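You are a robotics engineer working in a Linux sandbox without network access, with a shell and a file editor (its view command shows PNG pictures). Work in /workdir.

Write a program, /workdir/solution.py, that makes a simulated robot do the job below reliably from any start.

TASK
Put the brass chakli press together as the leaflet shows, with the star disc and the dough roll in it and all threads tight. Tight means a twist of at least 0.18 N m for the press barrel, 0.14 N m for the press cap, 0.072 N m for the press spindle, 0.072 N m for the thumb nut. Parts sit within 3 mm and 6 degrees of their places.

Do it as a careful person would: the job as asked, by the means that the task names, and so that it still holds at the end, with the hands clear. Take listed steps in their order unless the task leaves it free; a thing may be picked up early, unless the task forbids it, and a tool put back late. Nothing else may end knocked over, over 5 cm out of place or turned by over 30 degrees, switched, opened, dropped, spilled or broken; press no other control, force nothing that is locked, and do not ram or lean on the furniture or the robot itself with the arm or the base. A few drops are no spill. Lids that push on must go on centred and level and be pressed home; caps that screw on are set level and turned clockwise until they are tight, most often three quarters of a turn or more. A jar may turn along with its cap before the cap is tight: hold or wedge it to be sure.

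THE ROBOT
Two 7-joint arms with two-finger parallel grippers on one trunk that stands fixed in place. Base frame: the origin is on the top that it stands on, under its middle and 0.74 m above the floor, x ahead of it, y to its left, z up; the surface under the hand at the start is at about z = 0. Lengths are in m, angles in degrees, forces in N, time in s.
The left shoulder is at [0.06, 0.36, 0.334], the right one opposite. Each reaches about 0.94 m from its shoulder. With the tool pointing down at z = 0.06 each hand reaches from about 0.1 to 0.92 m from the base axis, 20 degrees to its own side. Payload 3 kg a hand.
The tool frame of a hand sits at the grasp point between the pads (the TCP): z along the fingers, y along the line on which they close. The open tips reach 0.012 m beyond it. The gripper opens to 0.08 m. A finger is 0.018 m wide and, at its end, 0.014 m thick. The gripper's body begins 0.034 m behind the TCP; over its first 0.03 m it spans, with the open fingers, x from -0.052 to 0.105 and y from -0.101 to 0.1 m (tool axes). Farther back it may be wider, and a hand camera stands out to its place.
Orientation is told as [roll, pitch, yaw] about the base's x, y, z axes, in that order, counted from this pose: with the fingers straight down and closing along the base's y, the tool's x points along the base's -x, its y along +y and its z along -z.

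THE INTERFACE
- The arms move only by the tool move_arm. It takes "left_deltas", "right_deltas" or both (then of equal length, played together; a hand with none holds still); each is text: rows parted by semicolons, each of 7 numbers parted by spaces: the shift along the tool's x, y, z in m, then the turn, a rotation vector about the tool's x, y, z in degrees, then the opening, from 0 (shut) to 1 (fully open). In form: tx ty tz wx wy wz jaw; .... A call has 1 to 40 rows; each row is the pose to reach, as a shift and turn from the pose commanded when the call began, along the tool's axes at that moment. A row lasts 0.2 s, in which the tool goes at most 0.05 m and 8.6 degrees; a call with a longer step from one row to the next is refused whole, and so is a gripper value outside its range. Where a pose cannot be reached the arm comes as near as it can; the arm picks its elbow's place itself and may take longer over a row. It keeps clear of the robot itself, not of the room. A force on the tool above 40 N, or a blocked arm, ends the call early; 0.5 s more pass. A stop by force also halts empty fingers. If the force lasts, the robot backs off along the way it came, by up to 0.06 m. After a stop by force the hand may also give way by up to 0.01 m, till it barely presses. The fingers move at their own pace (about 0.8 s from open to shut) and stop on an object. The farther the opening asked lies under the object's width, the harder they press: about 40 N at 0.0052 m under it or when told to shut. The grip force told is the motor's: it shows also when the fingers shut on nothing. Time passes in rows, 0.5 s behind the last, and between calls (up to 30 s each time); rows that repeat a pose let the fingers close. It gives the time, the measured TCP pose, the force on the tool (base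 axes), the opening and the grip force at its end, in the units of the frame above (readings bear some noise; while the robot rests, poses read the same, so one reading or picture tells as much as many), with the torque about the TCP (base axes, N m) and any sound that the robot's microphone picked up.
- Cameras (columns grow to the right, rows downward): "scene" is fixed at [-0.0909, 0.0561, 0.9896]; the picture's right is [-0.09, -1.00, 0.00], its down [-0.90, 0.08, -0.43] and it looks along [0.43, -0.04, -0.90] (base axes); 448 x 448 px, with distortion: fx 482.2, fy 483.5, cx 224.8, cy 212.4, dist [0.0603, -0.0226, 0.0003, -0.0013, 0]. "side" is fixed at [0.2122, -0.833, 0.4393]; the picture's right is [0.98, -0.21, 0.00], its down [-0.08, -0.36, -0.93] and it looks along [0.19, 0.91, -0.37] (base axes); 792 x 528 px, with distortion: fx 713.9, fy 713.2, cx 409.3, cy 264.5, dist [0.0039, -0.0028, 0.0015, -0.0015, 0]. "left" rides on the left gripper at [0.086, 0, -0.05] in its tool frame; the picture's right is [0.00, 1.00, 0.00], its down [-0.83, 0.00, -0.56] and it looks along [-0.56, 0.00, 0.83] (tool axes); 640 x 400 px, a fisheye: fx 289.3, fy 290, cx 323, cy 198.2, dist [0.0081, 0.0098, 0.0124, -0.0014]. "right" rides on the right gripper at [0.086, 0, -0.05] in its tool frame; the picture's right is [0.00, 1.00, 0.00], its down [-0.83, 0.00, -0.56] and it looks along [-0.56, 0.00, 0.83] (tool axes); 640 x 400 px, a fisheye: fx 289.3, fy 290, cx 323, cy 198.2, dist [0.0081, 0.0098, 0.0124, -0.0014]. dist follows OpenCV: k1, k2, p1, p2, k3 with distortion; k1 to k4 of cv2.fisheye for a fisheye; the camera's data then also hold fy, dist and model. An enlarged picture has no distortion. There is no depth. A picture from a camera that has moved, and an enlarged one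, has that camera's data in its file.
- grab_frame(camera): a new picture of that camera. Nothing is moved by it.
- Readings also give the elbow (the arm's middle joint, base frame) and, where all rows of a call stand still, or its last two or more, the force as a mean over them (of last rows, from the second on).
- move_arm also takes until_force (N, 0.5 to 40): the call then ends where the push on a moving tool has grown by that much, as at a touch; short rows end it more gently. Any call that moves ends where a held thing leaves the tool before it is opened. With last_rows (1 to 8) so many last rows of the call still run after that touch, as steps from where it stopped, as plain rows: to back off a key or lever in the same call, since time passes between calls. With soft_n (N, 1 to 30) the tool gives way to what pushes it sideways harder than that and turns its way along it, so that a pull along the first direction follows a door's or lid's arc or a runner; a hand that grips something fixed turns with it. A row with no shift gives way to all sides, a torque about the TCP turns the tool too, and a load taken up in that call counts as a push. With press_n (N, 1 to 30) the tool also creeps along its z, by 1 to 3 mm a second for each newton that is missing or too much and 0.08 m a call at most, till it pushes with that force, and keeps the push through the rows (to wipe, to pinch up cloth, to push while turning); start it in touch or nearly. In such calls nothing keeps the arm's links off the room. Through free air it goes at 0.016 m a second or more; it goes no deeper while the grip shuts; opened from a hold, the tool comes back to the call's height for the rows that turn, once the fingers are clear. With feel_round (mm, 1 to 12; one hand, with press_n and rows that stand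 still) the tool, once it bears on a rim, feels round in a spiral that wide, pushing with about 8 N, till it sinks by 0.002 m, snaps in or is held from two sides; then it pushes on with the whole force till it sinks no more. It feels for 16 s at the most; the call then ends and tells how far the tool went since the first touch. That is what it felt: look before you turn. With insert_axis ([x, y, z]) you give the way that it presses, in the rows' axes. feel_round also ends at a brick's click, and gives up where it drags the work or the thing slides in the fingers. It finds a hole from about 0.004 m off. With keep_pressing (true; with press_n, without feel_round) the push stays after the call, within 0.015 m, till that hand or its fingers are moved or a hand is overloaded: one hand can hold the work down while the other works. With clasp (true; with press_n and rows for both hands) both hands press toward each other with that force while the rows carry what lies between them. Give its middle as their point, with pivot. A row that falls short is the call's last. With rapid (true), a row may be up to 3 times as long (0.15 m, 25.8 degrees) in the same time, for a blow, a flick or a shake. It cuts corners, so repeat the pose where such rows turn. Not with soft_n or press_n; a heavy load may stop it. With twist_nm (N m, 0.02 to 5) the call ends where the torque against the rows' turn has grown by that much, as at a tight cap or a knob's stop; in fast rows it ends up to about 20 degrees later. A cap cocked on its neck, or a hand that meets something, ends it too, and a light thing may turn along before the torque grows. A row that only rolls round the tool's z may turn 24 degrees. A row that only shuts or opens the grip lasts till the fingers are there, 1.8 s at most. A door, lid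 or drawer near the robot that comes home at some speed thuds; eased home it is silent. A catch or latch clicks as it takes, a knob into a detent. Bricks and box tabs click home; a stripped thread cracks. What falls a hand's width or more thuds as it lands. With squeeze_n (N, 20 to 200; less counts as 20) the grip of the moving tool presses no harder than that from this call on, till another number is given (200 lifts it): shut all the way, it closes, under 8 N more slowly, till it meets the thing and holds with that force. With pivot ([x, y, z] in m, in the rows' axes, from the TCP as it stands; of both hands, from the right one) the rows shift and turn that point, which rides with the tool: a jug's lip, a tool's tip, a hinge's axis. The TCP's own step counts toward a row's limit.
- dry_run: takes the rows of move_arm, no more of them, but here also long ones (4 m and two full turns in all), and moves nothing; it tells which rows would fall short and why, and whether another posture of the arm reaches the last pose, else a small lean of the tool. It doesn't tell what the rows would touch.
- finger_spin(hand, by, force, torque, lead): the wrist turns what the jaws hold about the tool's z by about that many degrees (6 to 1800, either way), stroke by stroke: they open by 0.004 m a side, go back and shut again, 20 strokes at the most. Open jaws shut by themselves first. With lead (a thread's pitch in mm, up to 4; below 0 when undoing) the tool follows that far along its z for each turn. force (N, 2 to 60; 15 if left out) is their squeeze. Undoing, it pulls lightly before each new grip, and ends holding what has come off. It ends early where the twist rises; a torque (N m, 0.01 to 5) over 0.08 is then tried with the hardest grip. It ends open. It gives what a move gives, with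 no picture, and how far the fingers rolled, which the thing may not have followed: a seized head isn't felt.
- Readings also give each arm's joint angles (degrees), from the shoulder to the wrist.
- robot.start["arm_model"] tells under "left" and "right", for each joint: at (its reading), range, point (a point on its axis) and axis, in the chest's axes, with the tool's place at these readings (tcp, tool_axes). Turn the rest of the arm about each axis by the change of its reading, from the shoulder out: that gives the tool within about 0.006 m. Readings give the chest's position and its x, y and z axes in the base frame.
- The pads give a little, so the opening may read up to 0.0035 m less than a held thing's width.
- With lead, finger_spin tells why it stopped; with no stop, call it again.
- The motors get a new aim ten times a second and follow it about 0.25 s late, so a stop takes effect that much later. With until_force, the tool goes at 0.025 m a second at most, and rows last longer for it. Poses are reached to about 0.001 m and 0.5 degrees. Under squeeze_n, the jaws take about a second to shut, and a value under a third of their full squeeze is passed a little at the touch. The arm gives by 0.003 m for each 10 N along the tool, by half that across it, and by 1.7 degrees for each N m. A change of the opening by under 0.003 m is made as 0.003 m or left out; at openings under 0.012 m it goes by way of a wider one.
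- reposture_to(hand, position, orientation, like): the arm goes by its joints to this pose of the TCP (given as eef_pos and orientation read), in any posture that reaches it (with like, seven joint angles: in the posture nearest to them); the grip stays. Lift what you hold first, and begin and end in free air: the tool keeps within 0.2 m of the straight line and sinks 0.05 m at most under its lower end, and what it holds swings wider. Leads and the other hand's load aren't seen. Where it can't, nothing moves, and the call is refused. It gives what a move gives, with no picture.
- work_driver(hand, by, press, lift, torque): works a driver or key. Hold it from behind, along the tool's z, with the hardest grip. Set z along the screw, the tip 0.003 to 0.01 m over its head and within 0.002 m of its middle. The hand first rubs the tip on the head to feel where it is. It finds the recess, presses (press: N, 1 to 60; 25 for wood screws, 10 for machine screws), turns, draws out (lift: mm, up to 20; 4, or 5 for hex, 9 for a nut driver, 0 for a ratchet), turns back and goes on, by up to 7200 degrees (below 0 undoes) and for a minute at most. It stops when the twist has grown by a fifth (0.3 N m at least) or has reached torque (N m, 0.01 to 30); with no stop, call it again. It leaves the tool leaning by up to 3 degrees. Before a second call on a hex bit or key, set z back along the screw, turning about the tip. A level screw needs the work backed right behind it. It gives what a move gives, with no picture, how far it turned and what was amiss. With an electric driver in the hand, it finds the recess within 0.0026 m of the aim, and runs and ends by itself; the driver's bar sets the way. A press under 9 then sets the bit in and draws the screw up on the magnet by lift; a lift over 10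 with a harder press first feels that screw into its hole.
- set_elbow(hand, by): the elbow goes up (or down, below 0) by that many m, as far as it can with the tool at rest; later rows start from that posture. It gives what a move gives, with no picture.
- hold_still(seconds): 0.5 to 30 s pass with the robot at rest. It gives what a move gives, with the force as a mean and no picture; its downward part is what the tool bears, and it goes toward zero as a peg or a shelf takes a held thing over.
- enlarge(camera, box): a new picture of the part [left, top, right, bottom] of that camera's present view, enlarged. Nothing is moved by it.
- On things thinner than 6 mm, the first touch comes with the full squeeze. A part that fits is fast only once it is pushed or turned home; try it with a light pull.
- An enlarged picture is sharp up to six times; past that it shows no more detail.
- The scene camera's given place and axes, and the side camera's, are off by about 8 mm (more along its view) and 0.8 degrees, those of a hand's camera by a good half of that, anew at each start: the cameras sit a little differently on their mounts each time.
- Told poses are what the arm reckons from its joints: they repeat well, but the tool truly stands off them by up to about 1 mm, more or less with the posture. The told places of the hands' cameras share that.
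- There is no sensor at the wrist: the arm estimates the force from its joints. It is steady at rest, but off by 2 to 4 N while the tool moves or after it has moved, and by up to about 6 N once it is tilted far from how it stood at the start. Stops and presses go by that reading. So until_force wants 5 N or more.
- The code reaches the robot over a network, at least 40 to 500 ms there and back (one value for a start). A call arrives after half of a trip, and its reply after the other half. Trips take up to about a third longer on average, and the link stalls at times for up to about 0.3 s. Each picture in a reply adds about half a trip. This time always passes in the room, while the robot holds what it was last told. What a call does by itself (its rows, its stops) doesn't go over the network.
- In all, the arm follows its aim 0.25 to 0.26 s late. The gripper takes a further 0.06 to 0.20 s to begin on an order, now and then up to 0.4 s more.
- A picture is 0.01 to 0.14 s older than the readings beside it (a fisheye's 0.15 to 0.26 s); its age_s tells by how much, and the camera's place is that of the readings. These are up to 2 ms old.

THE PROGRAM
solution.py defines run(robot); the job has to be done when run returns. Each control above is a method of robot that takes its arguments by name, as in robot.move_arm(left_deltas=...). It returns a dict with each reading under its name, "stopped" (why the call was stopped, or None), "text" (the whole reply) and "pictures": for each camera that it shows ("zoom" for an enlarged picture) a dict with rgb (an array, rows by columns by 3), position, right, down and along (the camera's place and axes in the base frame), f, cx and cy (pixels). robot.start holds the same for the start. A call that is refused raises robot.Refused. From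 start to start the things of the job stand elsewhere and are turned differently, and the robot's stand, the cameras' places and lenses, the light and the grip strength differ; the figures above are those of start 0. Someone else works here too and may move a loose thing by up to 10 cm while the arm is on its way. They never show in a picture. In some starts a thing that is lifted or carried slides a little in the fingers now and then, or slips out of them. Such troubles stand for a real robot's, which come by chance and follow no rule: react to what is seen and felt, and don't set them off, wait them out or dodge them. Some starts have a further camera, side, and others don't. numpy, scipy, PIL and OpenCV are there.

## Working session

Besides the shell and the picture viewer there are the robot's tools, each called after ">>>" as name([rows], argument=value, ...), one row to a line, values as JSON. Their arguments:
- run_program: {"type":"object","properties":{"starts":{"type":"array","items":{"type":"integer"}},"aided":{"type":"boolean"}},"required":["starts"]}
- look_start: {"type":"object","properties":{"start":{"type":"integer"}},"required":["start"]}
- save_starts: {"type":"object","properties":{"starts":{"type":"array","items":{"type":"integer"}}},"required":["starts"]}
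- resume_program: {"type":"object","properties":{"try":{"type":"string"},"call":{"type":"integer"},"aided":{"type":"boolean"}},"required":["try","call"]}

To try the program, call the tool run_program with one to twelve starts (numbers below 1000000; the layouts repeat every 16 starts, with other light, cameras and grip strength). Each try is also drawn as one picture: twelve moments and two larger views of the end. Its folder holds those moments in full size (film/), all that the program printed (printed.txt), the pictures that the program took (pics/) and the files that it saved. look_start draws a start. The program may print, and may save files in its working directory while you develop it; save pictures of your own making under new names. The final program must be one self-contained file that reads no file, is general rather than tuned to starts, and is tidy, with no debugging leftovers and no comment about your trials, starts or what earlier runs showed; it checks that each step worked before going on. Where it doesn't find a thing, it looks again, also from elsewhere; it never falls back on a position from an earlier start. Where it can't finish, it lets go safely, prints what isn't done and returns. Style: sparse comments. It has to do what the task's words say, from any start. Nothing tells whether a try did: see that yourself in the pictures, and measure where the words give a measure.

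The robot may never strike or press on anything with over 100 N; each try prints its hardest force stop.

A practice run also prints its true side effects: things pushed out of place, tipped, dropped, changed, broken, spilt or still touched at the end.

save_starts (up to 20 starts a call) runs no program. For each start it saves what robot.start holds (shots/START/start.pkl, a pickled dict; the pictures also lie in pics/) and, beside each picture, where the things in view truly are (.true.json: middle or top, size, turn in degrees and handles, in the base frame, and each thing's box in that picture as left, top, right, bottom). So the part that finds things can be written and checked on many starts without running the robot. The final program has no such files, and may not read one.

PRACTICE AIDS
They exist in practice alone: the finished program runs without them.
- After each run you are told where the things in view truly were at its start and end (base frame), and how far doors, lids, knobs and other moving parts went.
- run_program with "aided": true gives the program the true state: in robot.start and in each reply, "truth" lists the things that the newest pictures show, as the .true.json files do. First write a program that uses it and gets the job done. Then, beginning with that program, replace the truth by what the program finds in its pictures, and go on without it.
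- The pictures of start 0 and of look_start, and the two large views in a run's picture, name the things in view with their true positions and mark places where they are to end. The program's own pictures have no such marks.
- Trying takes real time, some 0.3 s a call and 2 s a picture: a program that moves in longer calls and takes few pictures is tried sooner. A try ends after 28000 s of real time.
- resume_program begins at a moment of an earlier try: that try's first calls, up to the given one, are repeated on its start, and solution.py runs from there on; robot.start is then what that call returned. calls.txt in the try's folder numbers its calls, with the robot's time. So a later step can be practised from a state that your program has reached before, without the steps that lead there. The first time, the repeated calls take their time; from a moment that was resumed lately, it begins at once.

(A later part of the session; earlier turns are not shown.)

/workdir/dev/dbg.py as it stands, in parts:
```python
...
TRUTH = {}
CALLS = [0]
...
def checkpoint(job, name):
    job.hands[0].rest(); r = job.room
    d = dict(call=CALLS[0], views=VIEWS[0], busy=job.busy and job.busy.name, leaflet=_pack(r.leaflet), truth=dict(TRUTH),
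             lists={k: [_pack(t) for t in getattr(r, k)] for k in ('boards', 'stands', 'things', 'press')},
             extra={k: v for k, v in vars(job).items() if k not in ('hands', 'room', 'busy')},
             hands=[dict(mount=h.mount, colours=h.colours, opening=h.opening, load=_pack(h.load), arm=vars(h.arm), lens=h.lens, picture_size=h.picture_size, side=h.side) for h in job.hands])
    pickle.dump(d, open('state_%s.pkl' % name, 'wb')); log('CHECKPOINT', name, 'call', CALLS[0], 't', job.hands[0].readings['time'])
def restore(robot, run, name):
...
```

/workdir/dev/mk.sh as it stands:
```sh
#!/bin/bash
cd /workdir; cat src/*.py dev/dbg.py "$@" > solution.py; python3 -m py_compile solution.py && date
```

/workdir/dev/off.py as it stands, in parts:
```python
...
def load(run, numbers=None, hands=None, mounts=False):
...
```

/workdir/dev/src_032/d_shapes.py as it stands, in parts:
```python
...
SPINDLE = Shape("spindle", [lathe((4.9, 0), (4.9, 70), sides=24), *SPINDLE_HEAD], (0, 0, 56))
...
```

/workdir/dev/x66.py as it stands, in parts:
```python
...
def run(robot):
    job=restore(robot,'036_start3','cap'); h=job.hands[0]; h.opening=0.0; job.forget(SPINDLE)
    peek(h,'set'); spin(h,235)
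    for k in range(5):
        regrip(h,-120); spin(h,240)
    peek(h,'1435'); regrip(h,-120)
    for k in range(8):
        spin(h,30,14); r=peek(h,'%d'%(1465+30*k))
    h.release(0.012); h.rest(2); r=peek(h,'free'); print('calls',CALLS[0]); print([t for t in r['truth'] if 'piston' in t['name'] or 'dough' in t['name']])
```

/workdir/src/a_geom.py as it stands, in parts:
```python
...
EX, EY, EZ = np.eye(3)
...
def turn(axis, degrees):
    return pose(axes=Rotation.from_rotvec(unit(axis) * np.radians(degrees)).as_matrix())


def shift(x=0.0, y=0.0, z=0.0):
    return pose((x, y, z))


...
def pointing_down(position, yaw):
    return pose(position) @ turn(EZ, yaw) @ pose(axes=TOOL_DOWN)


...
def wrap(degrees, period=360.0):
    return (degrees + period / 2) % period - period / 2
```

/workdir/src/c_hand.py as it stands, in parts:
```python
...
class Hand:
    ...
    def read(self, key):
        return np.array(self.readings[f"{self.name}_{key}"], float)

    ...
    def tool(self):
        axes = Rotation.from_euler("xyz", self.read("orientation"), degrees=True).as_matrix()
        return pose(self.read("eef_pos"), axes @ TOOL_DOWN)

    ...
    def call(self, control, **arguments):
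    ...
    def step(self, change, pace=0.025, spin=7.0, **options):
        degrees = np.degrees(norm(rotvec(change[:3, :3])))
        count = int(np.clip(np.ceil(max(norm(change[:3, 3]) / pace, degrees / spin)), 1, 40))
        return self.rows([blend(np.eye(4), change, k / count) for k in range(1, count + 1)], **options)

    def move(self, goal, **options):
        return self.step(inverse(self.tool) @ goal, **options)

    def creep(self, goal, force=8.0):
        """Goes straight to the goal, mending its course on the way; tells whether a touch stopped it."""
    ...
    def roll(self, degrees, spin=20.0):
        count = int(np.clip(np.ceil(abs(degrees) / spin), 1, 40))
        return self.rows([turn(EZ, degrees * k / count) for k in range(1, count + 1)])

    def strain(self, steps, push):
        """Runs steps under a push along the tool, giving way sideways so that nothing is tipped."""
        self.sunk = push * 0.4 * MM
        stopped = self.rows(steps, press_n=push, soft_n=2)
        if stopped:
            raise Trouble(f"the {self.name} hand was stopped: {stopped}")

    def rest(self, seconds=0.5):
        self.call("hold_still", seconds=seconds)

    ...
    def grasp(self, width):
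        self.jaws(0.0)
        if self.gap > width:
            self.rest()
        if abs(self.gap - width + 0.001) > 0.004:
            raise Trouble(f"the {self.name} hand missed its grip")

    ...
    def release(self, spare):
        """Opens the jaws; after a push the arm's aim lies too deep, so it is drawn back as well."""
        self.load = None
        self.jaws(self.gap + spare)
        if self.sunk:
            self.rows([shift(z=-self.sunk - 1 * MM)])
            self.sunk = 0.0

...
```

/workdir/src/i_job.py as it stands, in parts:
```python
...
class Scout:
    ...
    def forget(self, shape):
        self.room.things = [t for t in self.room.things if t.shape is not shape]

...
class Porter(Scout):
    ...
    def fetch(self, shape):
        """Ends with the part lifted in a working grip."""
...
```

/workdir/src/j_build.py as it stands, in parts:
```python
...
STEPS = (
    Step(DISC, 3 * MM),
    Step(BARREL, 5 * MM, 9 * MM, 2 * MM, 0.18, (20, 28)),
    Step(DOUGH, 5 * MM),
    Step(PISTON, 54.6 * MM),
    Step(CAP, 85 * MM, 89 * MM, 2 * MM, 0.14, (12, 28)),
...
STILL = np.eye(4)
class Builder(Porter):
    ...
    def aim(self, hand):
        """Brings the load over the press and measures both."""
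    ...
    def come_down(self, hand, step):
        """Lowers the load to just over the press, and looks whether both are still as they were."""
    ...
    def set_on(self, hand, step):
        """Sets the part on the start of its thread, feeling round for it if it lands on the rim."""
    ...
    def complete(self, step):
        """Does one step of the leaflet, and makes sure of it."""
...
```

>>> resume_program(try="036_start3", call=405, aided=true)

```text
start 3: the program ran to its end; ended at 723 s after 58 calls; force stops 0; side effects: none; picture: runs/041_start3/film.png
truly, at the start (base frame, m): press ring middle [0.285, 0.03, 0.007], turned -90.0 degrees; star disc middle [0.365, 0.254, 0.023], turned -90.0 degrees; dough roll middle [0.232, 0.316, 0.033], turned -101.0 degrees; press piston middle [0.304, 0.284, 0.025], turned -5.0 degrees; press crank middle [0.252, -0.252, 0.03], turned -11.0 degrees; press barrel middle [0.353, -0.091, 0.033], turned 124.0 degrees; press cap middle [0.211, -0.161, 0.022], turned 145.0 degrees; press spindle middle [0.366, -0.251, 0.059], turned 87.0 degrees; thumb nut middle [0.241, -0.314, 0.011], turned -4.0 degrees; chakli press leaflet middle [0.563, 0.098, 0.133], turned -95.0 degrees; sieve disc middle [0.365, 0.184, 0.023], turned -90.0 degrees; white disc board middle [0.305, 0.254, 0.011], turned -90.0 degrees; ribbon disc middle [0.366, 0.324, 0.023], turned -90.0 degrees; white crank board middle [0.315, -0.183, 0.022], turned -93.0 degrees
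truly, at the end (base frame, m): press ring middle [0.283, 0.027, 0.007], turned -117.0 degrees; press crank middle [0.252, -0.252, 0.03], turned -11.0 degrees; press barrel middle [0.283, 0.027, 0.051], turned 152.0 degrees; press cap middle [0.283, 0.027, 0.1], turned 90.0 degrees; press spindle middle [0.283, 0.027, 0.139], turned -23.0 degrees; thumb nut middle [0.241, -0.314, 0.011], turned -4.0 degrees; sieve disc middle [0.365, 0.184, 0.023], turned -90.0 degrees; white crank board middle [0.315, -0.183, 0.022], turned -93.0 degrees; white disc board middle [0.305, 0.254, 0.011], turned -90.0 degrees; chakli press leaflet middle [0.563, 0.098, 0.133], turned -95.0 degrees; ribbon disc middle [0.366, 0.324, 0.023], turned -90.0 degrees
set z187.5 F[-1.2  0.2 -0.2] Tz-0.29 cap y127 t0 z[85, 112] c[285, 27, 98]|spindle y-156 t0 z[108, 210] c[285, 27, 159]
1435 z166.9 F[-0.3  0.6  5.2] Tz-0.25 cap y126 t0 z[85, 112] c[285, 27, 98]|spindle y-147 t0 z[88, 190] c[285, 27, 139]
1465 z166.7 F[-1.6  2.8 10.9] Tz0.00 cap y126 t0 z[85, 112] c[285, 26, 98]|spindle y-177 t0 z[88, 190] c[285, 26, 139]
1495 z166.2 F[-2.1  1.9 13.8] Tz-0.14 cap y126 t0 z[85, 112] c[285, 26, 98]|spindle y154 t0 z[87, 190] c[285, 26, 138]
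1525 z165.6 F[ 2.2  3.3 13.6] Tz-0.15 cap y126 t0 z[85, 112] c[285, 26, 98]|spindle y124 t0 z[87, 189] c[285, 26, 138]
1555 z165.0 F[ 2.5  1.7 12. ] Tz-0.18 cap y126 t0 z[85, 112] c[285, 26, 98]|spindle y94 t0 z[86, 189] c[285, 26, 138]
1585 z163.9 F[2.4 1.  8. ] Tz-0.19 cap y126 t0 z[85, 112] c[285, 26, 98]|spindle y66 t0 z[86, 188] c[285, 26, 137]
1615 z162.5 F[-0.9 -0.5 12.4] Tz-0.30 cap y126 t0 z[85, 112] c[285, 26, 98]|spindle y36 t0 z[86, 188] c[285, 27, 137]
1645 z162.1 F[-0.6 -1.8  7.2] Tz-0.24 cap y119 t0 z[85, 112] c[284, 26, 99]|spindle y7 t0 z[85, 188] c[284, 26, 137]
1675 z161.8 F[-1.4  3.5 19.3] Tz-0.22 cap y90 t0 z[85, 112] c[285, 26, 98]|spindle y-23 t0 z[85, 188] c[285, 26, 137]
free z162.9 F[-0.3  0.4 -1.5] Tz-0.07 cap y90 t0 z[87, 114] c[283, 27, 100]|spindle y-23 t0 z[88, 190] c[283, 27, 139]
calls 430
[]
```

```bash
cd /workdir && cat > dev/x67.py <<'E'
def peek(h):
    h.call('grab_frame', camera=h.name)
    c, s = (TRUTH[n] for n in ('press cap','press spindle'))
    return (s['yaw']-c['yaw'])%360, c['yaw'], 'sp z%s cap z%s tool %.1f'%([round(1000*x) for x in s['foot_top_z']], [round(1000*x) for x in c['foot_top_z']], 1000*h.tool[2,3])
def spin(h, deg, push=8):
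    n=max(1,int(np.ceil(abs(deg)/20)))
    h.strain([STILL]*2+[turn(EZ,deg*k/n) for k in range(1,n+1)],push)
def regrip(h, winding, total):
    place=np.append(h.tool[:2,3], 0.108+0.079-max(0,min(total,1620))/360*0.005); h.release(0.012); h.roll(winding-h.winding,22.0); h.move(pointing_down(place,h.yaw),pace=0.01); h.grasp(0.018)
def run(robot):
    job=restore(robot,'036_start3','barrel')
    job.complete(STEPS[4]); step=STEPS[5]
    job.fetch(step.shape); h=job.busy; job.aim(h); job.come_down(h,step)
    checkpoint(job,'over'); print('calls',CALLS[0]); job.set_on(h,step); h.load=None
    for k,want in enumerate((0,60,120,180,30)):
        if k:
            h.sunk=0.0
            h.move(pointing_down(np.append(h.tool[:2,3],0.187+0.010),h.yaw),pace=0.003)
            h.roll(want)
            rel,cy,txt=peek(h); c=TRUTH['press cap']['centre']; s=TRUTH['press spindle']['centre']
            xy=h.tool[:2,3]+np.array(c[:2])-s[:2]
            h.creep(pointing_down(np.append(xy,0.187-0.004),h.yaw),6.0)
        rel0,cy,txt=peek(h); print(' set rel',rel0,txt)
        total=120-h.winding; spin(h,total); rel,_,txt=peek(h); print('  first %.0f'%total,rel,txt)
        while total<1400:
            regrip(h,-120,total); a=min(240,1420-total); spin(h,a); total+=a
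        rel,cy0,txt=peek(h); total+=wrap(rel0-total-rel); print('  run %.0f'%total,rel,txt)
        for n in range(12):
            if n%4==0: regrip(h,-120,total)
            spin(h,60,14); prev=rel; rel,cy,txt=peek(h); total+=wrap(prev-rel)
            if abs(wrap(cy-cy0))>12: break
        print('  STOP at %.0f rel'%total,rel,txt,'cap turned',wrap(cy-cy0))
        left=total+120; part=left%240
        regrip(h,120,total); print('  free',peek(h)); spin(h,-max(part,1),14); left-=part
        while left>1:
            regrip(h,120,left-120); spin(h,-240,6); left-=240
E
dev/mk.sh dev/x67.py
```

```text
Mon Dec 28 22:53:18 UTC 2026
```

>>> resume_program(try="036_start3", call=213, aided=true)

```text
start 3: the program ran to its end; ended at 1284 s after 560 calls; force stops 0; side effects: press spindle is still touched; picture: runs/042_start3/film.png
truly, at the start (base frame, m): press ring middle [0.285, 0.03, 0.007], turned -90.0 degrees; star disc middle [0.365, 0.254, 0.023], turned -90.0 degrees; dough roll middle [0.232, 0.316, 0.033], turned -101.0 degrees; press piston middle [0.304, 0.284, 0.025], turned -5.0 degrees; press crank middle [0.252, -0.252, 0.03], turned -11.0 degrees; press barrel middle [0.353, -0.091, 0.033], turned 124.0 degrees; press cap middle [0.211, -0.161, 0.022], turned 145.0 degrees; press spindle middle [0.366, -0.251, 0.059], turned 87.0 degrees; thumb nut middle [0.241, -0.314, 0.011], turned -4.0 degrees; chakli press leaflet middle [0.563, 0.098, 0.133], turned -95.0 degrees; sieve disc middle [0.365, 0.184, 0.023], turned -90.0 degrees; white disc board middle [0.305, 0.254, 0.011], turned -90.0 degrees; ribbon disc middle [0.366, 0.324, 0.023], turned -90.0 degrees; white crank board middle [0.315, -0.183, 0.022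], turned -93.0 degrees
truly, at the end (base frame, m): press ring middle [0.294, 0.011, 0.007], turned 168.0 degrees; star disc middle [0.294, 0.009, 0.004], turned 45.0 degrees; dough roll middle [0.232, 0.316, 0.033], turned -101.0 degrees; press piston middle [0.304, 0.284, 0.025], turned -5.0 degrees; press crank middle [0.252, -0.252, 0.03], turned -11.0 degrees; press barrel middle [0.294, 0.011, 0.05], turned 80.0 degrees; press cap middle [0.294, 0.011, 0.098], turned 17.0 degrees; press spindle middle [0.295, 0.011, 0.159], turned -112.0 degrees; thumb nut middle [0.241, -0.314, 0.011], turned -4.0 degrees; sieve disc middle [0.365, 0.184, 0.023], turned -90.0 degrees; white crank board middle [0.315, -0.183, 0.022], turned -93.0 degrees; chakli press leaflet middle [0.563, 0.098, 0.133], turned -95.0 degrees; white disc board middle [0.305, 0.254, 0.011], turned -90.0 degrees; ribbon disc middle [0.366, 0.324, 0.023], turned -90.0 degrees
calls 313
 set rel 79.0 sp z[108, 210] cap z[85, 112] tool 187.2
  first 232 209.0 sp z[105, 207] cap z[85, 112] tool 183.5
  run 1416 103.0 sp z[88, 191] cap z[85, 112] tool 167.1
  STOP at 1440 rel 79.0 sp z[88, 190] cap z[85, 112] tool 166.6 cap turned -33.0
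  free (79.0, 91.0, 'sp z[88, 190] cap z[85, 112] tool 167.3')
 set rel 121.0 sp z[108, 211] cap z[85, 112] tool 188.2
  first 182 300.0 sp z[105, 208] cap z[85, 112] tool 185.3
  run 1419 142.0 sp z[88, 191] cap z[85, 112] tool 167.8
  STOP at 1441 rel 120.0 sp z[88, 190] cap z[85, 112] tool 165.9 cap turned -26.0
  free (120.0, 71.0, 'sp z[88, 190] cap z[85, 112] tool 167.4')
 set rel 117.0 sp z[108, 210] cap z[85, 112] tool 187.5
  first 124 353.0 sp z[106, 209] cap z[85, 112] tool 185.9
  run 1420 137.0 sp z[88, 191] cap z[85, 112] tool 166.9
  STOP at 1442 rel 115.0 sp z[88, 190] cap z[85, 112] tool 166.3 cap turned -29.0
  free (115.0, 44.0, 'sp z[88, 190] cap z[85, 112] tool 167.3')
 set rel 41.0 sp z[108, 210] cap z[85, 112] tool 187.2
  first 64 337.0 sp z[107, 209] cap z[85, 112] tool 186.2
  run 1417 64.0 sp z[88, 191] cap z[85, 112] tool 167.0
  STOP at 1442 rel 39.0 sp z[88, 190] cap z[85, 112] tool 166.5 cap turned -26.0
  free (39.0, 30.0, 'sp z[88, 190] cap z[85, 112] tool 167.1')
 set rel 121.0 sp z[108, 210] cap z[85, 112] tool 187.4
  first 211 271.0 sp z[105, 208] cap z[85, 112] tool 184.6
  run 1411 150.0 sp z[88, 191] cap z[85, 112] tool 167.2
  STOP at 1442 rel 119.0 sp z[88, 190] cap z[85, 112] tool 166.7 cap turned -28.0
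  free (119.0, 8.0, 'sp z[88, 190] cap z[85, 112] tool 166.4')
```

```bash
cd /workdir && python3 - <<'E'
import pickle
for run,rng in (('036_start3',range(61,84)),('036_start4',range(60,82))):
  print(run)
  for n in rng:
    d=pickle.load(open('runs/%s/v%03d.pkl'%(run,n),'rb')); T=d['truth']
    print(n,d['call'],d['hand'],'|'.join('%s y%d z%s c%s%s'%(k.split()[-1][:4],T[k]['yaw'],[round(1000*x) for x in T[k]['foot_top_z']],[round(1000*x) for x in T[k]['centre'][:2]],'B' if 'box' in T[k] else '') for k in ('press ring','dough roll','press piston','press cap','press spindle')))
E
ls runs/036_start3 | grep -v "^v" | head -30
```

```text
036_start3
61 298 right ring y100 z[0, 14] c[284, 29]|roll y75 z[5, 55] c[284, 29]|pist y-141 z[55, 88] c[284, 29]|cap y145 z[8, 35] c[211, -161]|spin y87 z[8, 110] c[366, -251]
62 301 right ring y100 z[0, 14] c[284, 29]|roll y75 z[5, 55] c[284, 29]|pist y-141 z[55, 88] c[284, 29]|cap y145 z[8, 35] c[211, -161]|spin y87 z[8, 110] c[366, -251]
63 308 left ring y100 z[0, 14] c[284, 29]|roll y75 z[5, 55] c[284, 29]|pist y-141 z[55, 88] c[284, 29]|cap y145 z[8, 35] c[211, -161]|spin y87 z[8, 110] c[366, -251]
64 311 left ring y100 z[0, 14] c[284, 29]|roll y75 z[5, 55] c[284, 29]|pist y-141 z[55, 88] c[284, 29]|cap y145 z[8, 35] c[211, -161]|spin y87 z[8, 110] c[366, -251]
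65 315 left ring y100 z[0, 14] c[284, 29]|roll y75 z[5, 55] c[284, 29]|pist y-141 z[55, 88] c[284, 29]|cap y145 z[8, 35] c[211, -161]|spin y87 z[8, 110] c[366, -251]
66 324 left ring y100 z[0, 14] c[284, 29]|roll y75 z[5, 55] c[284, 29]|pist y-141 z[55, 88] c[284, 29]|cap y-165 z[179, 206] c[284, 28]|spin y87 z[8, 110] c[366, -251]
67 327 left ring y100 z[0, 14] c[284, 29]|roll y75 z[5, 55] c[284, 29]|pist y-141 z[55, 88] c[284, 29]|cap y75 z[178, 206] c[285, 28]|spin y87 z[8, 110] c[366, -251]
68 333 left ring y100 z[0, 14] c[284, 29]|roll y75 z[5, 55] c[284, 29]|pist y-141 z[55, 88] c[284, 29]|cap y-51 z[103, 130] c[285, 28]|spin y87 z[8, 110] c[366, -251]
69 368 left ring y-82 z[0, 14] c[285, 26]|roll y-107 z[5, 55] c[285, 27]|pist y37 z[55, 88] c[286, 26]|cap y127 z[85, 112] c[285, 26]|spin y87 z[8, 110] c[366, -251]
70 371 left ring y-82 z[0, 14] c[285, 26]|roll y-107 z[5, 55] c[285, 27]|pist y37 z[55, 88] c[286, 26]|cap y127 z[85, 112] c[285, 26]|spin y87 z[8, 110] c[366, -251]
71 376 left ring y-82 z[0, 14] c[285, 26]|roll y-107 z[5, 55] c[285, 27]|pist y37 z[55, 88] c[286, 26]|cap y127 z[85, 112] c[285, 26]|spin y87 z[8, 110] c[366, -251]
72 379 left ring y-82 z[0, 14] c[285, 26]|roll y-107 z[5, 55] c[285, 27]|pist y37 z[55, 88] c[286, 26]|cap y127 z[85, 112] c[285, 26]|spin y87 z[8, 110] c[366, -251]
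73 383 left ring y-82 z[0, 14] c[285, 26]|roll y-107 z[5, 55] c[285, 27]|pist y37 z[55, 88] c[286, 26]|cap y127 z[85, 112] c[285, 26]|spin y87 z[8, 110] c[366, -251]
74 392 left ring y-82 z[0, 14] c[285, 26]|roll y-107 z[5, 55] c[285, 27]|pist y37 z[55, 88] c[286, 26]|cap y127 z[85, 112] c[285, 26]|spin y92 z[173, 275] c[284, 26]
75 395 left ring y-82 z[0, 14] c[285, 26]|roll y-107 z[5, 55] c[285, 27]|pist y37 z[55, 88] c[286, 26]|cap y127 z[85, 112] c[285, 26]|spin y-28 z[173, 275] c[285, 26]
76 401 left ring y-82 z[0, 14] c[285, 26]|roll y-107 z[5, 55] c[285, 27]|pist y37 z[55, 88] c[286, 26]|cap y127 z[85, 112] c[285, 26]|spin y-156 z[120, 223] c[285, 26]
77 454 left ring y-84 z[0, 14] c[284, 28]|roll y-108 z[5, 55] c[284, 28]|pist y36 z[55, 88] c[285, 27]|cap y125 z[87, 114] c[284, 28]|spin y36 z[88, 190] c[284, 28]
78 457 left ring y-84 z[0, 14] c[284, 28]|roll y-108 z[5, 55] c[284, 28]|pist y36 z[55, 88] c[285, 27]|cap y125 z[87, 114] c[284, 28]|spin y36 z[88, 190] c[284, 28]
79 462 left ring y-84 z[0, 14] c[284, 28]|roll y-108 z[5, 55] c[284, 28]|pist y36 z[55, 88] c[285, 27]|cap y125 z[87, 114] c[284, 28]|spin y36 z[88, 190] c[284, 28]
80 465 left ring y-84 z[0, 14] c[284, 28]|roll y-108 z[5, 55] c[284, 28]|pist y36 z[55, 88] c[285, 27]|cap y125 z[87, 114] c[284, 28]|spin y36 z[88, 190] c[284, 28]
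81 472 left ring y-84 z[0, 14] c[284, 28]|roll y-108 z[5, 55] c[284, 28]|pist y36 z[55, 88] c[285, 27]|cap y125 z[87, 114] c[284, 28]|spin y36 z[88, 190] c[284, 28]
82 481 left ring y-84 z[0, 14] c[284, 28]|roll y-108 z[5, 55] c[284, 28]|pist y36 z[55, 88] c[285, 27]|cap y125 z[87, 114] c[284, 28]|spin y36 z[88, 190] c[284, 28]
83 484 left ring y-84 z[0, 14] c[284, 28]|roll y-108 z[5, 55] c[284, 28]|pist y36 z[55, 88] c[285, 27]|cap y125 z[87, 114] c[284, 28]|spin y36 z[88, 190] c[284, 28]
036_start4
60 287 right ring y40 z[0, 14] c[283, 32]|roll y114 z[5, 55] c[283, 34]|pist y-124 z[161, 195] c[283, 32]|cap y91 z[8, 35] c[204, -97]|spin y90 z[8, 110] c[360, -250]
61 293 right ring y40 z[0, 14] c[283, 32]|roll y114 z[5, 55] c[283, 34]|pist y-126 z[102, 136] c[283, 32]|cap y91 z[8, 35] c[204, -97]|spin y90 z[8, 110] c[360, -250]
62 304 right ring y39 z[0, 14] c[283, 31]|roll y114 z[5, 55] c[283, 32]|pist y-128 z[55, 88] c[282, 32]|cap y91 z[8, 35] c[204, -97]|spin y90 z[8, 110] c[360, -250]
63 307 right ring y39 z[0, 14] c[283, 31]|roll y114 z[5, 55] c[283, 32]|pist y-128 z[55, 88] c[282, 32]|cap y91 z[8, 35] c[204, -97]|spin y90 z[8, 110] c[360, -250]
64 314 left ring y39 z[0, 14] c[283, 31]|roll y114 z[5, 55] c[283, 32]|pist y-128 z[55, 88] c[282, 32]|cap y91 z[8, 35] c[204, -97]|spin y90 z[8, 110] c[360, -250]
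65 317 left ring y39 z[0, 14] c[283, 31]|roll y114 z[5, 55] c[283, 32]|pist y-128 z[55, 88] c[282, 32]|cap y91 z[8, 35] c[204, -97]|spin y90 z[8, 110] c[360, -250]
66 321 left ring y39 z[0, 14] c[283, 31]|roll y114 z[5, 55] c[283, 32]|pist y-128 z[55, 88] c[282, 32]|cap y91 z[8, 35] c[204, -97]|spin y90 z[8, 110] c[360, -250]
67 330 left ring y39 z[0, 14] c[283, 31]|roll y114 z[5, 55] c[283, 32]|pist y-128 z[55, 88] c[282, 32]|cap y170 z[179, 206] c[283, 33]|spin y90 z[8, 110] c[360, -250]
68 333 left ring y39 z[0, 14] c[283, 31]|roll y114 z[5, 55] c[283, 32]|pist y-128 z[55, 88] c[282, 32]|cap y51 z[178, 206] c[283, 34]|spin y90 z[8, 110] c[360, -250]
69 339 left ring y39 z[0, 14] c[283, 31]|roll y114 z[5, 55] c[283, 32]|pist y-128 z[55, 88] c[282, 32]|cap y-75 z[102, 130] c[283, 32]|spin y90 z[8, 110] c[360, -250]
70 374 left ring y-134 z[0, 14] c[283, 30]|roll y-59 z[5, 55] c[283, 29]|pist y59 z[55, 88] c[284, 30]|cap y107 z[85, 112] c[283, 30]|spin y90 z[8, 110] c[360, -250]
71 377 left ring y-134 z[0, 14] c[283, 30]|roll y-59 z[5, 55] c[283, 29]|pist y59 z[55, 88] c[284, 30]|cap y107 z[85, 112] c[283, 30]|spin y90 z[8, 110] c[360, -250]
72 382 left ring y-134 z[0, 14] c[283, 30]|roll y-59 z[5, 55] c[283, 29]|pist y59 z[55, 88] c[284, 30]|cap y107 z[85, 112] c[283, 30]|spin y90 z[8, 110] c[360, -250]
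73 385 left ring y-134 z[0, 14] c[283, 30]|roll y-59 z[5, 55] c[283, 29]|pist y59 z[55, 88] c[284, 30]|cap y107 z[85, 112] c[283, 30]|spin y90 z[8, 110] c[360, -250]
74 389 left ring y-134 z[0, 14] c[283, 30]|roll y-59 z[5, 55] c[283, 29]|pist y59 z[55, 88] c[284, 30]|cap y107 z[85, 112] c[283, 30]|spin y90 z[8, 110] c[360, -250]
75 398 left ring y-134 z[0, 14] c[283, 30]|roll y-59 z[5, 55] c[283, 29]|pist y59 z[55, 88] c[284, 30]|cap y107 z[85, 112] c[283, 30]|spin y110 z[172, 275] c[283, 30]
76 401 left ring y-134 z[0, 14] c[283, 30]|roll y-59 z[5, 55] c[283, 29]|pist y59 z[55, 88] c[284, 30]|cap y107 z[85, 112] c[283, 30]|spin y-10 z[172, 275] c[283, 29]
77 407 left ring y-134 z[0, 14] c[283, 30]|roll y-59 z[5, 55] c[283, 29]|pist y59 z[55, 88] c[284, 30]|cap y107 z[85, 112] c[283, 30]|spin y-137 z[120, 223] c[283, 31]
78 460 left ring y87 z[0, 14] c[281, 28]|roll y163 z[5, 55] c[280, 29]|pist y-79 z[55, 88] c[281, 28]|cap y-32 z[85, 112] c[281, 28]|spin y42 z[88, 190] c[281, 28]
79 463 left ring y87 z[0, 14] c[281, 28]|roll y163 z[5, 55] c[280, 29]|pist y-79 z[55, 88] c[281, 28]|cap y-32 z[85, 112] c[281, 28]|spin y42 z[88, 190] c[281, 28]
80 468 left ring y87 z[0, 14] c[281, 28]|roll y163 z[5, 55] c[280, 29]|pist y-79 z[55, 88] c[281, 28]|cap y-32 z[85, 112] c[281, 28]|spin y42 z[88, 190] c[281, 28]
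81 471 left ring y87 z[0, 14] c[281, 28]|roll y163 z[5, 55] c[280, 29]|pist y-79 z[55, 88] c[281, 28]|cap y-32 z[85, 112] c[281, 28]|spin y42 z[88, 190] c[281, 28]
calls.txt
film
film.png
log.txt
pics
printed.txt
solution.py
state_barrel.pkl
state_cap.pkl
state_dough.pkl
state_known.pkl
state_piston.pkl
state_spindle.pkl
state_star.pkl
```

```bash
cd /workdir && sed -i "s/peek(h,'set'); spin(h,235)/h.look(np.array([[0.285,0.027,0.0],[0.285,0.027,0.11]]),0.04); peek(h,'set'); spin(h,235)/; s/peek(h,'1435'); regrip(h,-120)/peek(h,'1435'); regrip(h,-120); peek(h,'regrip')/" dev/x66.py && cat >> dev/x66.py <<'E'
    for k in range(3):
        h.rest(3); peek(h,'wait')
    h.grasp(0.018)
    for p in (3,6,12,24):
        h.strain([STILL]*5,p); peek(h,'push %d'%p)
    h.release(0.012); h.rest(1); peek(h,'free')
E
dev/mk.sh dev/x66.py
```

```text
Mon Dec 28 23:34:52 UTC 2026
```

>>> resume_program(try="036_start3", call=405, aided=true)

```text
start 3: the program ran to its end; ended at 749 s after 79 calls; force stops 0; side effects: none; picture: runs/043_start3/film.png
truly, at the start (base frame, m): press ring middle [0.285, 0.03, 0.007], turned -90.0 degrees; star disc middle [0.365, 0.254, 0.023], turned -90.0 degrees; dough roll middle [0.232, 0.316, 0.033], turned -101.0 degrees; press piston middle [0.304, 0.284, 0.025], turned -5.0 degrees; press crank middle [0.252, -0.252, 0.03], turned -11.0 degrees; press barrel middle [0.353, -0.091, 0.033], turned 124.0 degrees; press cap middle [0.211, -0.161, 0.022], turned 145.0 degrees; press spindle middle [0.366, -0.251, 0.059], turned 87.0 degrees; thumb nut middle [0.241, -0.314, 0.011], turned -4.0 degrees; chakli press leaflet middle [0.563, 0.098, 0.133], turned -95.0 degrees; sieve disc middle [0.365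, 0.184, 0.023], turned -90.0 degrees; white disc board middle [0.305, 0.254, 0.011], turned -90.0 degrees; ribbon disc middle [0.366, 0.324, 0.023], turned -90.0 degrees; white crank board middle [0.315, -0.183, 0.022], turned -93.0 degrees
truly, at the end (base frame, m): press ring middle [0.285, 0.026, 0.007], turned 99.0 degrees; press crank middle [0.252, -0.252, 0.03], turned -11.0 degrees; press barrel middle [0.285, 0.026, 0.05], turned 10.0 degrees; press cap middle [0.285, 0.026, 0.099], turned -52.0 degrees; press spindle middle [0.285, 0.026, 0.139], turned -20.0 degrees; thumb nut middle [0.241, -0.314, 0.011], turned -4.0 degrees; sieve disc middle [0.365, 0.184, 0.023], turned -90.0 degrees; white crank board middle [0.315, -0.183, 0.022], turned -93.0 degrees; white disc board middle [0.305, 0.254, 0.011], turned -90.0 degrees; chakli press leaflet middle [0.563, 0.098, 0.133], turned -95.0 degrees; ribbon disc middle [0.366, 0.324, 0.023], turned -90.0 degrees
set z187.5 F[-1.2  0.2 -0.2] Tz-0.29 cap y127 t0 z[85, 112] c[285, 27, 99]|spindle y-156 t0 z[108, 210] c[285, 27, 159]
1435 z168.6 F[1.2 0.4 6.2] Tz-0.16 cap y126 t0 z[85, 112] c[285, 26, 98]|spindle y-147 t0 z[88, 190] c[285, 26, 139]
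regrip z168.8 F[-0.1  0.3 -0.3] Tz-0.16 cap y126 t0 z[85, 112] c[285, 26, 98]|spindle y-147 t0 z[88, 191] c[285, 26, 139]
1465 z168.4 F[-0.4  2.5 12.1] Tz-0.20 cap y126 t0 z[85, 112] c[285, 26, 98]|spindle y-176 t0 z[88, 190] c[285, 26, 139]
1495 z167.7 F[-1.1  2.3 11.9] Tz-0.16 cap y123 t0 z[85, 112] c[285, 26, 98]|spindle y156 t0 z[87, 190] c[285, 26, 139]
1525 z167.3 F[ 1.3  0.5 11.9] Tz-0.20 cap y96 t0 z[85, 112] c[285, 26, 98]|spindle y128 t0 z[87, 190] c[285, 26, 139]
1555 z167.2 F[-0.8 -0.3 15.1] Tz-0.27 cap y67 t0 z[85, 112] c[285, 26, 98]|spindle y99 t0 z[87, 190] c[285, 26, 139]
1585 z167.0 F[-0.1 -0.6 12.9] Tz-0.36 cap y37 t0 z[85, 112] c[285, 26, 98]|spindle y70 t0 z[87, 190] c[285, 26, 139]
1615 z166.8 F[-1.5 -0.6 12.5] Tz-0.39 cap y8 t0 z[85, 112] c[285, 26, 98]|spindle y40 t0 z[87, 190] c[285, 26, 139]
1645 z166.7 F[ 0.2 -0.8 12.9] Tz-0.16 cap y-22 t0 z[85, 112] c[285, 26, 98]|spindle y11 t0 z[87, 190] c[285, 26, 139]
1675 z166.5 F[ 2.2  0.3 12.8] Tz-0.32 cap y-52 t0 z[85, 112] c[285, 26, 98]|spindle y-19 t0 z[87, 190] c[285, 26, 139]
free z166.3 F[ 1.4  0.5 -0.5] Tz-0.03 cap y-52 t0 z[85, 112] c[285, 26, 99]|spindle y-19 t0 z[88, 190] c[285, 26, 139]
calls 432
[]
wait z166.3 F[ 1.6  0.5 -0.4] Tz-0.04 cap y-52 t0 z[85, 112] c[285, 26, 99]|spindle y-19 t0 z[88, 190] c[285, 26, 139]
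wait z166.3 F[ 1.5  0.3 -0.7] Tz-0.04 cap y-52 t0 z[85, 112] c[285, 26, 99]|spindle y-19 t0 z[88, 190] c[285, 26, 139]
wait z166.3 F[ 1.3  0.3 -0.6] Tz-0.03 cap y-52 t0 z[85, 112] c[285, 26, 99]|spindle y-19 t0 z[88, 190] c[285, 26, 139]
push 3 z165.7 F[0.1 0.9 3.1] Tz-0.08 cap y-52 t0 z[85, 112] c[285, 26, 98]|spindle y-19 t0 z[87, 190] c[285, 26, 139]
push 6 z165.7 F[-0.5  2.2  8.8] Tz-0.08 cap y-52 t0 z[85, 112] c[285, 26, 99]|spindle y-19 t0 z[87, 190] c[285, 26, 139]
push 12 z165.7 F[0.  0.8 9.7] Tz-0.20 cap y-52 t0 z[85, 112] c[285, 26, 98]|spindle y-19 t0 z[87, 190] c[285, 26, 139]
push 24 z163.8 F[-1.1  2.4 24.4] Tz-0.26 cap y-52 t0 z[85, 112] c[285, 26, 98]|spindle y-20 t0 z[87, 190] c[285, 26, 138]
free z165.0 F[ 0.3  0.3 -0.9] Tz-0.03 cap y-52 t0 z[85, 112] c[285, 26, 99]|spindle y-20 t0 z[88, 190] c[285, 26, 139]
```

```bash
cd /workdir && cat > dev/x68.py <<'E'
def peek(h):
    r=h.call('grab_frame', camera=h.name); T={t['name']:t for t in r['truth']}
    c, s = T['press cap'], T['press spindle']
    z=lambda n,k: round(1000*T[n]['foot_top_z'][k]) if n in T else -1
    return (s['yaw']-c['yaw'])%360, c['yaw'], 'sp%d cap%d pi%d do%d'%(z('press spindle',0),z('press cap',0),z('press piston',1),z('dough roll',1))
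def spin(h, deg, push=8, per=20, lead=2, **k):
    n=max(1,int(np.ceil(abs(deg)/per)))
    rows=[STILL]*lead+[turn(EZ,deg*j/n) for j in range(1,n+1)]
    if push is None: h.rows(rows)
    elif k: h.rows(rows,press_n=push); h.sunk=push*0.0004
    else: h.strain(rows,push)
def regrip(h, winding, total):
    place=np.append(h.tool[:2,3], 0.108+0.079-max(0,min(total,1480))/360*0.005); h.release(0.012); h.roll(winding-h.winding,22.0); h.move(pointing_down(place,h.yaw),pace=0.01); h.grasp(0.018)
VARS={'s30p14':lambda h:[spin(h,30,14,15) for _ in range(8)],
      'fast8':lambda h:spin(h,240,8),
      'slow8':lambda h:spin(h,240,8,7),
      'fast22':lambda h:spin(h,240,22,lead=5),
      'slow22':lambda h:spin(h,240,22,7,lead=5),
      'p3':lambda h:spin(h,240,3,10),
      'nopress':lambda h:spin(h,240,None,10)}
def run(robot):
    job=restore(robot,'036_start3','cap'); h=job.hands[0]; h.opening=0.0; job.forget(SPINDLE)
    h.creep(shift(z=-0.004)@h.tool,6.0)
    rel0,_,txt=peek(h); print(rel0,txt); total=235; spin(h,235)
    while total<1380:
        regrip(h,-120,total); a=min(240,1380-total); spin(h,a); total+=a
    for name in list(VARS)*3:
        regrip(h,-120,total); rel,cy0,t0=peek(h); total+=wrap(rel0-total-rel); start=total
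        VARS[name](h)
        rel,cy,t1=peek(h); total=1500+wrap(rel0-1500-rel)
        regrip(h,120,total); _,_,t2=peek(h)
        print('%-8s from %d to %d cap turned %d | %s | %s | regripped %s'%(name,start,total,wrap(cy-cy0),t0,t1,t2))
        spin(h,-min(240,total-1380),16); total-=min(240,total-1380)
E
dev/mk.sh dev/x68.py
```

```text
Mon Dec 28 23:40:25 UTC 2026
```

>>> resume_program(try="036_start3", call=404, aided=true)

```text
start 3: the program crashed; ended at 778 s after 92 calls; force stops 1, the hardest at 40 N; side effects: press spindle is still touched; picture: runs/044_start3/film.png
truly, at the start (base frame, m): press ring middle [0.285, 0.03, 0.007], turned -90.0 degrees; star disc middle [0.365, 0.254, 0.023], turned -90.0 degrees; dough roll middle [0.232, 0.316, 0.033], turned -101.0 degrees; press piston middle [0.304, 0.284, 0.025], turned -5.0 degrees; press crank middle [0.252, -0.252, 0.03], turned -11.0 degrees; press barrel middle [0.353, -0.091, 0.033], turned 124.0 degrees; press cap middle [0.211, -0.161, 0.022], turned 145.0 degrees; press spindle middle [0.366, -0.251, 0.059], turned 87.0 degrees; thumb nut middle [0.241, -0.314, 0.011], turned -4.0 degrees; chakli press leaflet middle [0.563, 0.098, 0.133], turned -95.0 degrees; sieve disc middle [0.365, 0.184, 0.023], turned -90.0 degrees; white disc board middle [0.305, 0.254, 0.011], turned -90.0 degrees; ribbon disc middle [0.366, 0.324, 0.023], turned -90.0 degrees; white crank board middle [0.315, -0.183, 0.022], turned -93.0 degrees
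truly, at the end (base frame, m): press ring middle [0.283, 0.028, 0.007], turned 8.0 degrees; press crank middle [0.252, -0.252, 0.03], turned -11.0 degrees; press barrel middle [0.283, 0.028, 0.05], turned -82.0 degrees; press cap middle [0.283, 0.028, 0.099], turned -144.0 degrees; press spindle middle [0.283, 0.027, 0.137], turned 114.0 degrees; thumb nut middle [0.241, -0.314, 0.011], turned -4.0 degrees; sieve disc middle [0.365, 0.184, 0.023], turned -90.0 degrees; white crank board middle [0.315, -0.183, 0.022], turned -93.0 degrees; white disc board middle [0.305, 0.254, 0.011], turned -90.0 degrees; chakli press leaflet middle [0.563, 0.098, 0.133], turned -95.0 degrees; ribbon disc middle [0.366, 0.324, 0.023], turned -90.0 degrees
77.0 sp108 cap85 pi-1 do-1
s30p14   from 1376 to 1607 cap turned -1 | sp89 cap85 pi-1 do-1 | sp86 cap85 pi-1 do-1 | regripped sp87 cap86 pi-1 do-1
fast8    from 1385 to 1487 cap turned -136 | sp89 cap85 pi-1 do-1 | sp87 cap85 pi-1 do-1 | regripped sp88 cap85 pi-1 do-1
slow8    from 1380 to 1484 cap turned -136 | sp89 cap85 pi-1 do-1 | sp87 cap85 pi-1 do-1 | regripped sp88 cap85 pi-1 do-1
Traceback (most recent call last):
  File "solution.py", line 2246, in run
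    VARS[name](h)
    ~~~~~~~~~~^^^
  File "solution.py", line 2234, in <lambda>
    'fast22':lambda h:spin(h,240,22,lead=5),
                      ~~~~^^^^^^^^^^^^^^^^^
  File "solution.py", line 2228, in spin
    else: h.strain(rows,push)
          ~~~~~~~~^^^^^^^^^^^
  File "solution.py", line 346, in strain
    raise Trouble(f"the {self.name} hand was stopped: {stopped}")
<run_path>.Trouble: the left hand was stopped: stopped in row 17 (left hand): the force on the tool passed its limit at 40 N (the readings are from after the stop); the commanded pose is now the measured one
```

```bash
cd /workdir && python3 - <<'E'
s=open('dev/x68.py').read()
a=s.index('VARS=')
s=s[:a]+'''VARS={'p5':lambda h:spin(h,200,5,12),
      'p8':lambda h:spin(h,200,8,12),
      'p11':lambda h:spin(h,200,11,12),
      'fast8':lambda h:spin(h,200,8),
      's30p8':lambda h:[spin(h,40,8,14) for _ in range(5)]}
def run(robot):
    job=restore(robot,'036_start3','cap'); h=job.hands[0]; h.opening=0.0; job.forget(SPINDLE)
    rel0,_,txt=peek(h); print(rel0,txt); total=235; spin(h,235)
    while total<1380:
        regrip(h,-120,total); a=min(240,1380-total); spin(h,a); total+=a
    for k,name in enumerate(list(VARS)*4):
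        regrip(h,-120,total); rel,cy0,t0=peek(h); total+=wrap(rel0-total-rel); start=total
        try: VARS[name](h)
        except Trouble as e: print('stop')
        rel,cy,t1=peek(h); total=1500+wrap(rel0-1500-rel); msg='%-6s %d>%d cap %d %s'%(name,start,total,wrap(cy-cy0),t1[:10])
        if k%2 and total<1520:
            regrip(h,-120,total)
            try: spin(h,160,20,12,5)
            except Trouble as e: print('stop')
            rel,cy2,t1=peek(h); total=1500+wrap(rel0-1500-rel); msg+=' | hard >%d cap %d %s'%(total,wrap(cy2-cy),t1[:10])
        print(msg)
        regrip(h,120,total)
        spin(h,-min(240,total-1380),18,lead=4); total-=min(240,total-1380)
'''
open('dev/x69.py','w').write(s)
E
dev/mk.sh dev/x69.py
```

```text
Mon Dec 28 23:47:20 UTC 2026
```

>>> resume_program(try="036_start3", call=405, aided=true)

```text
start 3: the program ran to its end; ended at 1210 s after 384 calls; force stops 0; side effects: press spindle is still touched; picture: runs/045_start3/film.png
truly, at the start (base frame, m): press ring middle [0.285, 0.03, 0.007], turned -90.0 degrees; star disc middle [0.365, 0.254, 0.023], turned -90.0 degrees; dough roll middle [0.232, 0.316, 0.033], turned -101.0 degrees; press piston middle [0.304, 0.284, 0.025], turned -5.0 degrees; press crank middle [0.252, -0.252, 0.03], turned -11.0 degrees; press barrel middle [0.353, -0.091, 0.033], turned 124.0 degrees; press cap middle [0.211, -0.161, 0.022], turned 145.0 degrees; press spindle middle [0.366, -0.251, 0.059], turned 87.0 degrees; thumb nut middle [0.241, -0.314, 0.011], turned -4.0 degrees; chakli press leaflet middle [0.563, 0.098, 0.133], turned -95.0 degrees; sieve disc middle [0.365, 0.184, 0.023], turned -90.0 degrees; white disc board middle [0.305, 0.254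, 0.011], turned -90.0 degrees; ribbon disc middle [0.366, 0.324, 0.023], turned -90.0 degrees; white crank board middle [0.315, -0.183, 0.022], turned -93.0 degrees
truly, at the end (base frame, m): press ring middle [0.267, 0.031, 0.007], turned 87.0 degrees; press crank middle [0.252, -0.252, 0.03], turned -11.0 degrees; press barrel middle [0.267, 0.031, 0.05], turned -3.0 degrees; press cap middle [0.267, 0.03, 0.098], turned -65.0 degrees; press spindle middle [0.267, 0.03, 0.14], turned 73.0 degrees; thumb nut middle [0.241, -0.314, 0.011], turned -4.0 degrees; sieve disc middle [0.365, 0.184, 0.023], turned -90.0 degrees; white crank board middle [0.315, -0.183, 0.022], turned -93.0 degrees; white disc board middle [0.305, 0.254, 0.011], turned -90.0 degrees; chakli press leaflet middle [0.563, 0.098, 0.133], turned -95.0 degrees; ribbon disc middle [0.366, 0.324, 0.023], turned -90.0 degrees
77.0 sp108 cap85 pi-1 do-1
p5     1375>1488 cap -78 sp87 cap85
p8     1390>1484 cap -92 sp87 cap85 | hard >1484 cap -145 sp87 cap85
p11    1382>1580 cap -1 sp86 cap85
fast8  1384>1486 cap -91 sp87 cap85 | hard >1487 cap -146 sp87 cap85
s30p8  1380>1581 cap 0 sp86 cap85
p5     1382>1486 cap -94 sp87 cap85 | hard >1486 cap -144 sp87 cap85
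p8     1379>1484 cap -96 sp87 cap85
p11    1381>1579 cap 0 sp86 cap85
fast8  1384>1488 cap -90 sp87 cap85
s30p8  1381>1488 cap -90 sp87 cap85 | hard >1488 cap -144 sp87 cap85
p5     1380>1580 cap -1 sp86 cap85
p8     1379>1486 cap -94 sp87 cap85 | hard >1487 cap -147 sp87 cap85
p11    1379>1581 cap 0 sp86 cap85
fast8  1381>1488 cap -93 sp87 cap85 | hard >1488 cap -146 sp87 cap85
s30p8  1380>1486 cap -94 sp87 cap85
p5     1380>1485 cap -95 sp87 cap85 | hard >1486 cap -143 sp87 cap85
p8     1379>1581 cap 0 sp86 cap85
p11    1381>1581 cap 0 sp86 cap85
fast8  1381>1486 cap -95 sp87 cap85
s30p8  1380>1487 cap -91 sp87 cap85 | hard >1487 cap -145 sp87 cap85
```

```bash
cd /workdir && python3 - <<'E'
s=open('dev/x69.py').read()
a=s.index('VARS='); b=s.index('def run(')
s=s[:a]+'''def follow(h,deg,share,per):
    n=int(deg/per); h.rows([shift(z=share*0.005*min(per*j,105)/360)@turn(EZ,per*j) for j in range(1,n+1)])
VARS={'p1':lambda h:spin(h,160,1,20),
      'p3':lambda h:spin(h,160,3,20),
      'follow':lambda h:follow(h,160,1,20),
      'still':lambda h:follow(h,160,0,20)}
'''+s[b:].replace('*4)','*6)').replace("k%2 and","k%3==0 and").replace("msg='%-6s %d>%d cap %d %s'%(name,start,total,wrap(cy-cy0),t1[:10])","msg='%-6s %d>%d cap %d %s Fz %.1f'%(name,start,total,wrap(cy-cy0),t1[:10],h.read('contact_force')[2])")
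open('dev/x70.py','w').write(s)
E
dev/mk.sh dev/x70.py
```

```text
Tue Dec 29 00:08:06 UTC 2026
```

>>> resume_program(try="036_start3", call=405, aided=true)

```text
start 3: the program ran to its end; ended at 1217 s after 412 calls; force stops 0; side effects: press spindle is still touched; picture: runs/046_start3/film.png
truly, at the start (base frame, m): press ring middle [0.285, 0.03, 0.007], turned -90.0 degrees; star disc middle [0.365, 0.254, 0.023], turned -90.0 degrees; dough roll middle [0.232, 0.316, 0.033], turned -101.0 degrees; press piston middle [0.304, 0.284, 0.025], turned -5.0 degrees; press crank middle [0.252, -0.252, 0.03], turned -11.0 degrees; press barrel middle [0.353, -0.091, 0.033], turned 124.0 degrees; press cap middle [0.211, -0.161, 0.022], turned 145.0 degrees; press spindle middle [0.366, -0.251, 0.059], turned 87.0 degrees; thumb nut middle [0.241, -0.314, 0.011], turned -4.0 degrees; chakli press leaflet middle [0.563, 0.098, 0.133], turned -95.0 degrees; sieve disc middle [0.365, 0.184, 0.023], turned -90.0 degrees; white disc board middle [0.305, 0.254, 0.011], turned -90.0 degrees; ribbon disc middle [0.366, 0.324, 0.023], turned -90.0 degrees; white crank board middle [0.315, -0.183, 0.022], turned -93.0 degrees
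truly, at the end (base frame, m): press ring middle [0.287, 0.027, 0.007], turned 94.0 degrees; press crank middle [0.252, -0.252, 0.03], turned -11.0 degrees; press barrel middle [0.287, 0.027, 0.05], turned 3.0 degrees; press cap middle [0.287, 0.027, 0.098], turned -59.0 degrees; press spindle middle [0.287, 0.027, 0.14], turned 73.0 degrees; thumb nut middle [0.241, -0.314, 0.011], turned -4.0 degrees; sieve disc middle [0.365, 0.184, 0.023], turned -90.0 degrees; white crank board middle [0.315, -0.183, 0.022], turned -93.0 degrees; white disc board middle [0.305, 0.254, 0.011], turned -90.0 degrees; chakli press leaflet middle [0.563, 0.098, 0.133], turned -95.0 degrees; ribbon disc middle [0.366, 0.324, 0.023], turned -90.0 degrees
77.0 sp108 cap85 pi-1 do-1
p1     1375>1476 cap -56 sp88 cap85 Fz -0.1 | hard >1486 cap -135 sp87 cap85
p3     1379>1487 cap -53 sp87 cap85 Fz 3.6
follow 1378>1482 cap -56 sp87 cap85 Fz -1.3
still  1384>1447 cap -97 sp88 cap85 Fz 0.1 | hard >1486 cap -118 sp87 cap85
p1     1378>1489 cap -49 sp87 cap85 Fz -1.4
p3     1383>1489 cap -54 sp87 cap85 Fz 5.5
follow 1388>1486 cap -61 sp87 cap85 Fz 0.9 | hard >1487 cap -149 sp87 cap85
still  1389>1445 cap -104 sp88 cap85 Fz -3.6
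p1     1389>1486 cap -63 sp87 cap85 Fz -1.3
p3     1379>1488 cap -51 sp87 cap85 Fz 2.3 | hard >1488 cap -157 sp87 cap85
follow 1379>1486 cap -53 sp87 cap85 Fz -1.7
still  1384>1445 cap -98 sp88 cap85 Fz -3.6
p1     1386>1486 cap -60 sp87 cap85 Fz -1.1 | hard >1487 cap -151 sp87 cap85
p3     1379>1488 cap -51 sp87 cap85 Fz 1.5
follow 1381>1459 cap -82 sp88 cap85 Fz -0.7
still  1388>1445 cap -102 sp88 cap85 Fz -1.6 | hard >1486 cap -100 sp87 cap85
p1     1380>1488 cap -52 sp87 cap85 Fz -1.2
p3     1380>1527 cap -13 sp87 cap85 Fz 1.7
follow 1384>1470 cap -73 sp88 cap85 Fz -0.9 | hard >1486 cap -131 sp87 cap85
still  1380>1445 cap -95 sp88 cap85 Fz -0.5
p1     1379>1486 cap -54 sp87 cap85 Fz 0.6
p3     1377>1488 cap -49 sp87 cap85 Fz 3.0 | hard >1488 cap -157 sp87 cap85
follow 1377>1455 cap -81 sp88 cap85 Fz -0.6
still  1386>1445 cap -101 sp88 cap85 Fz -0.5
```

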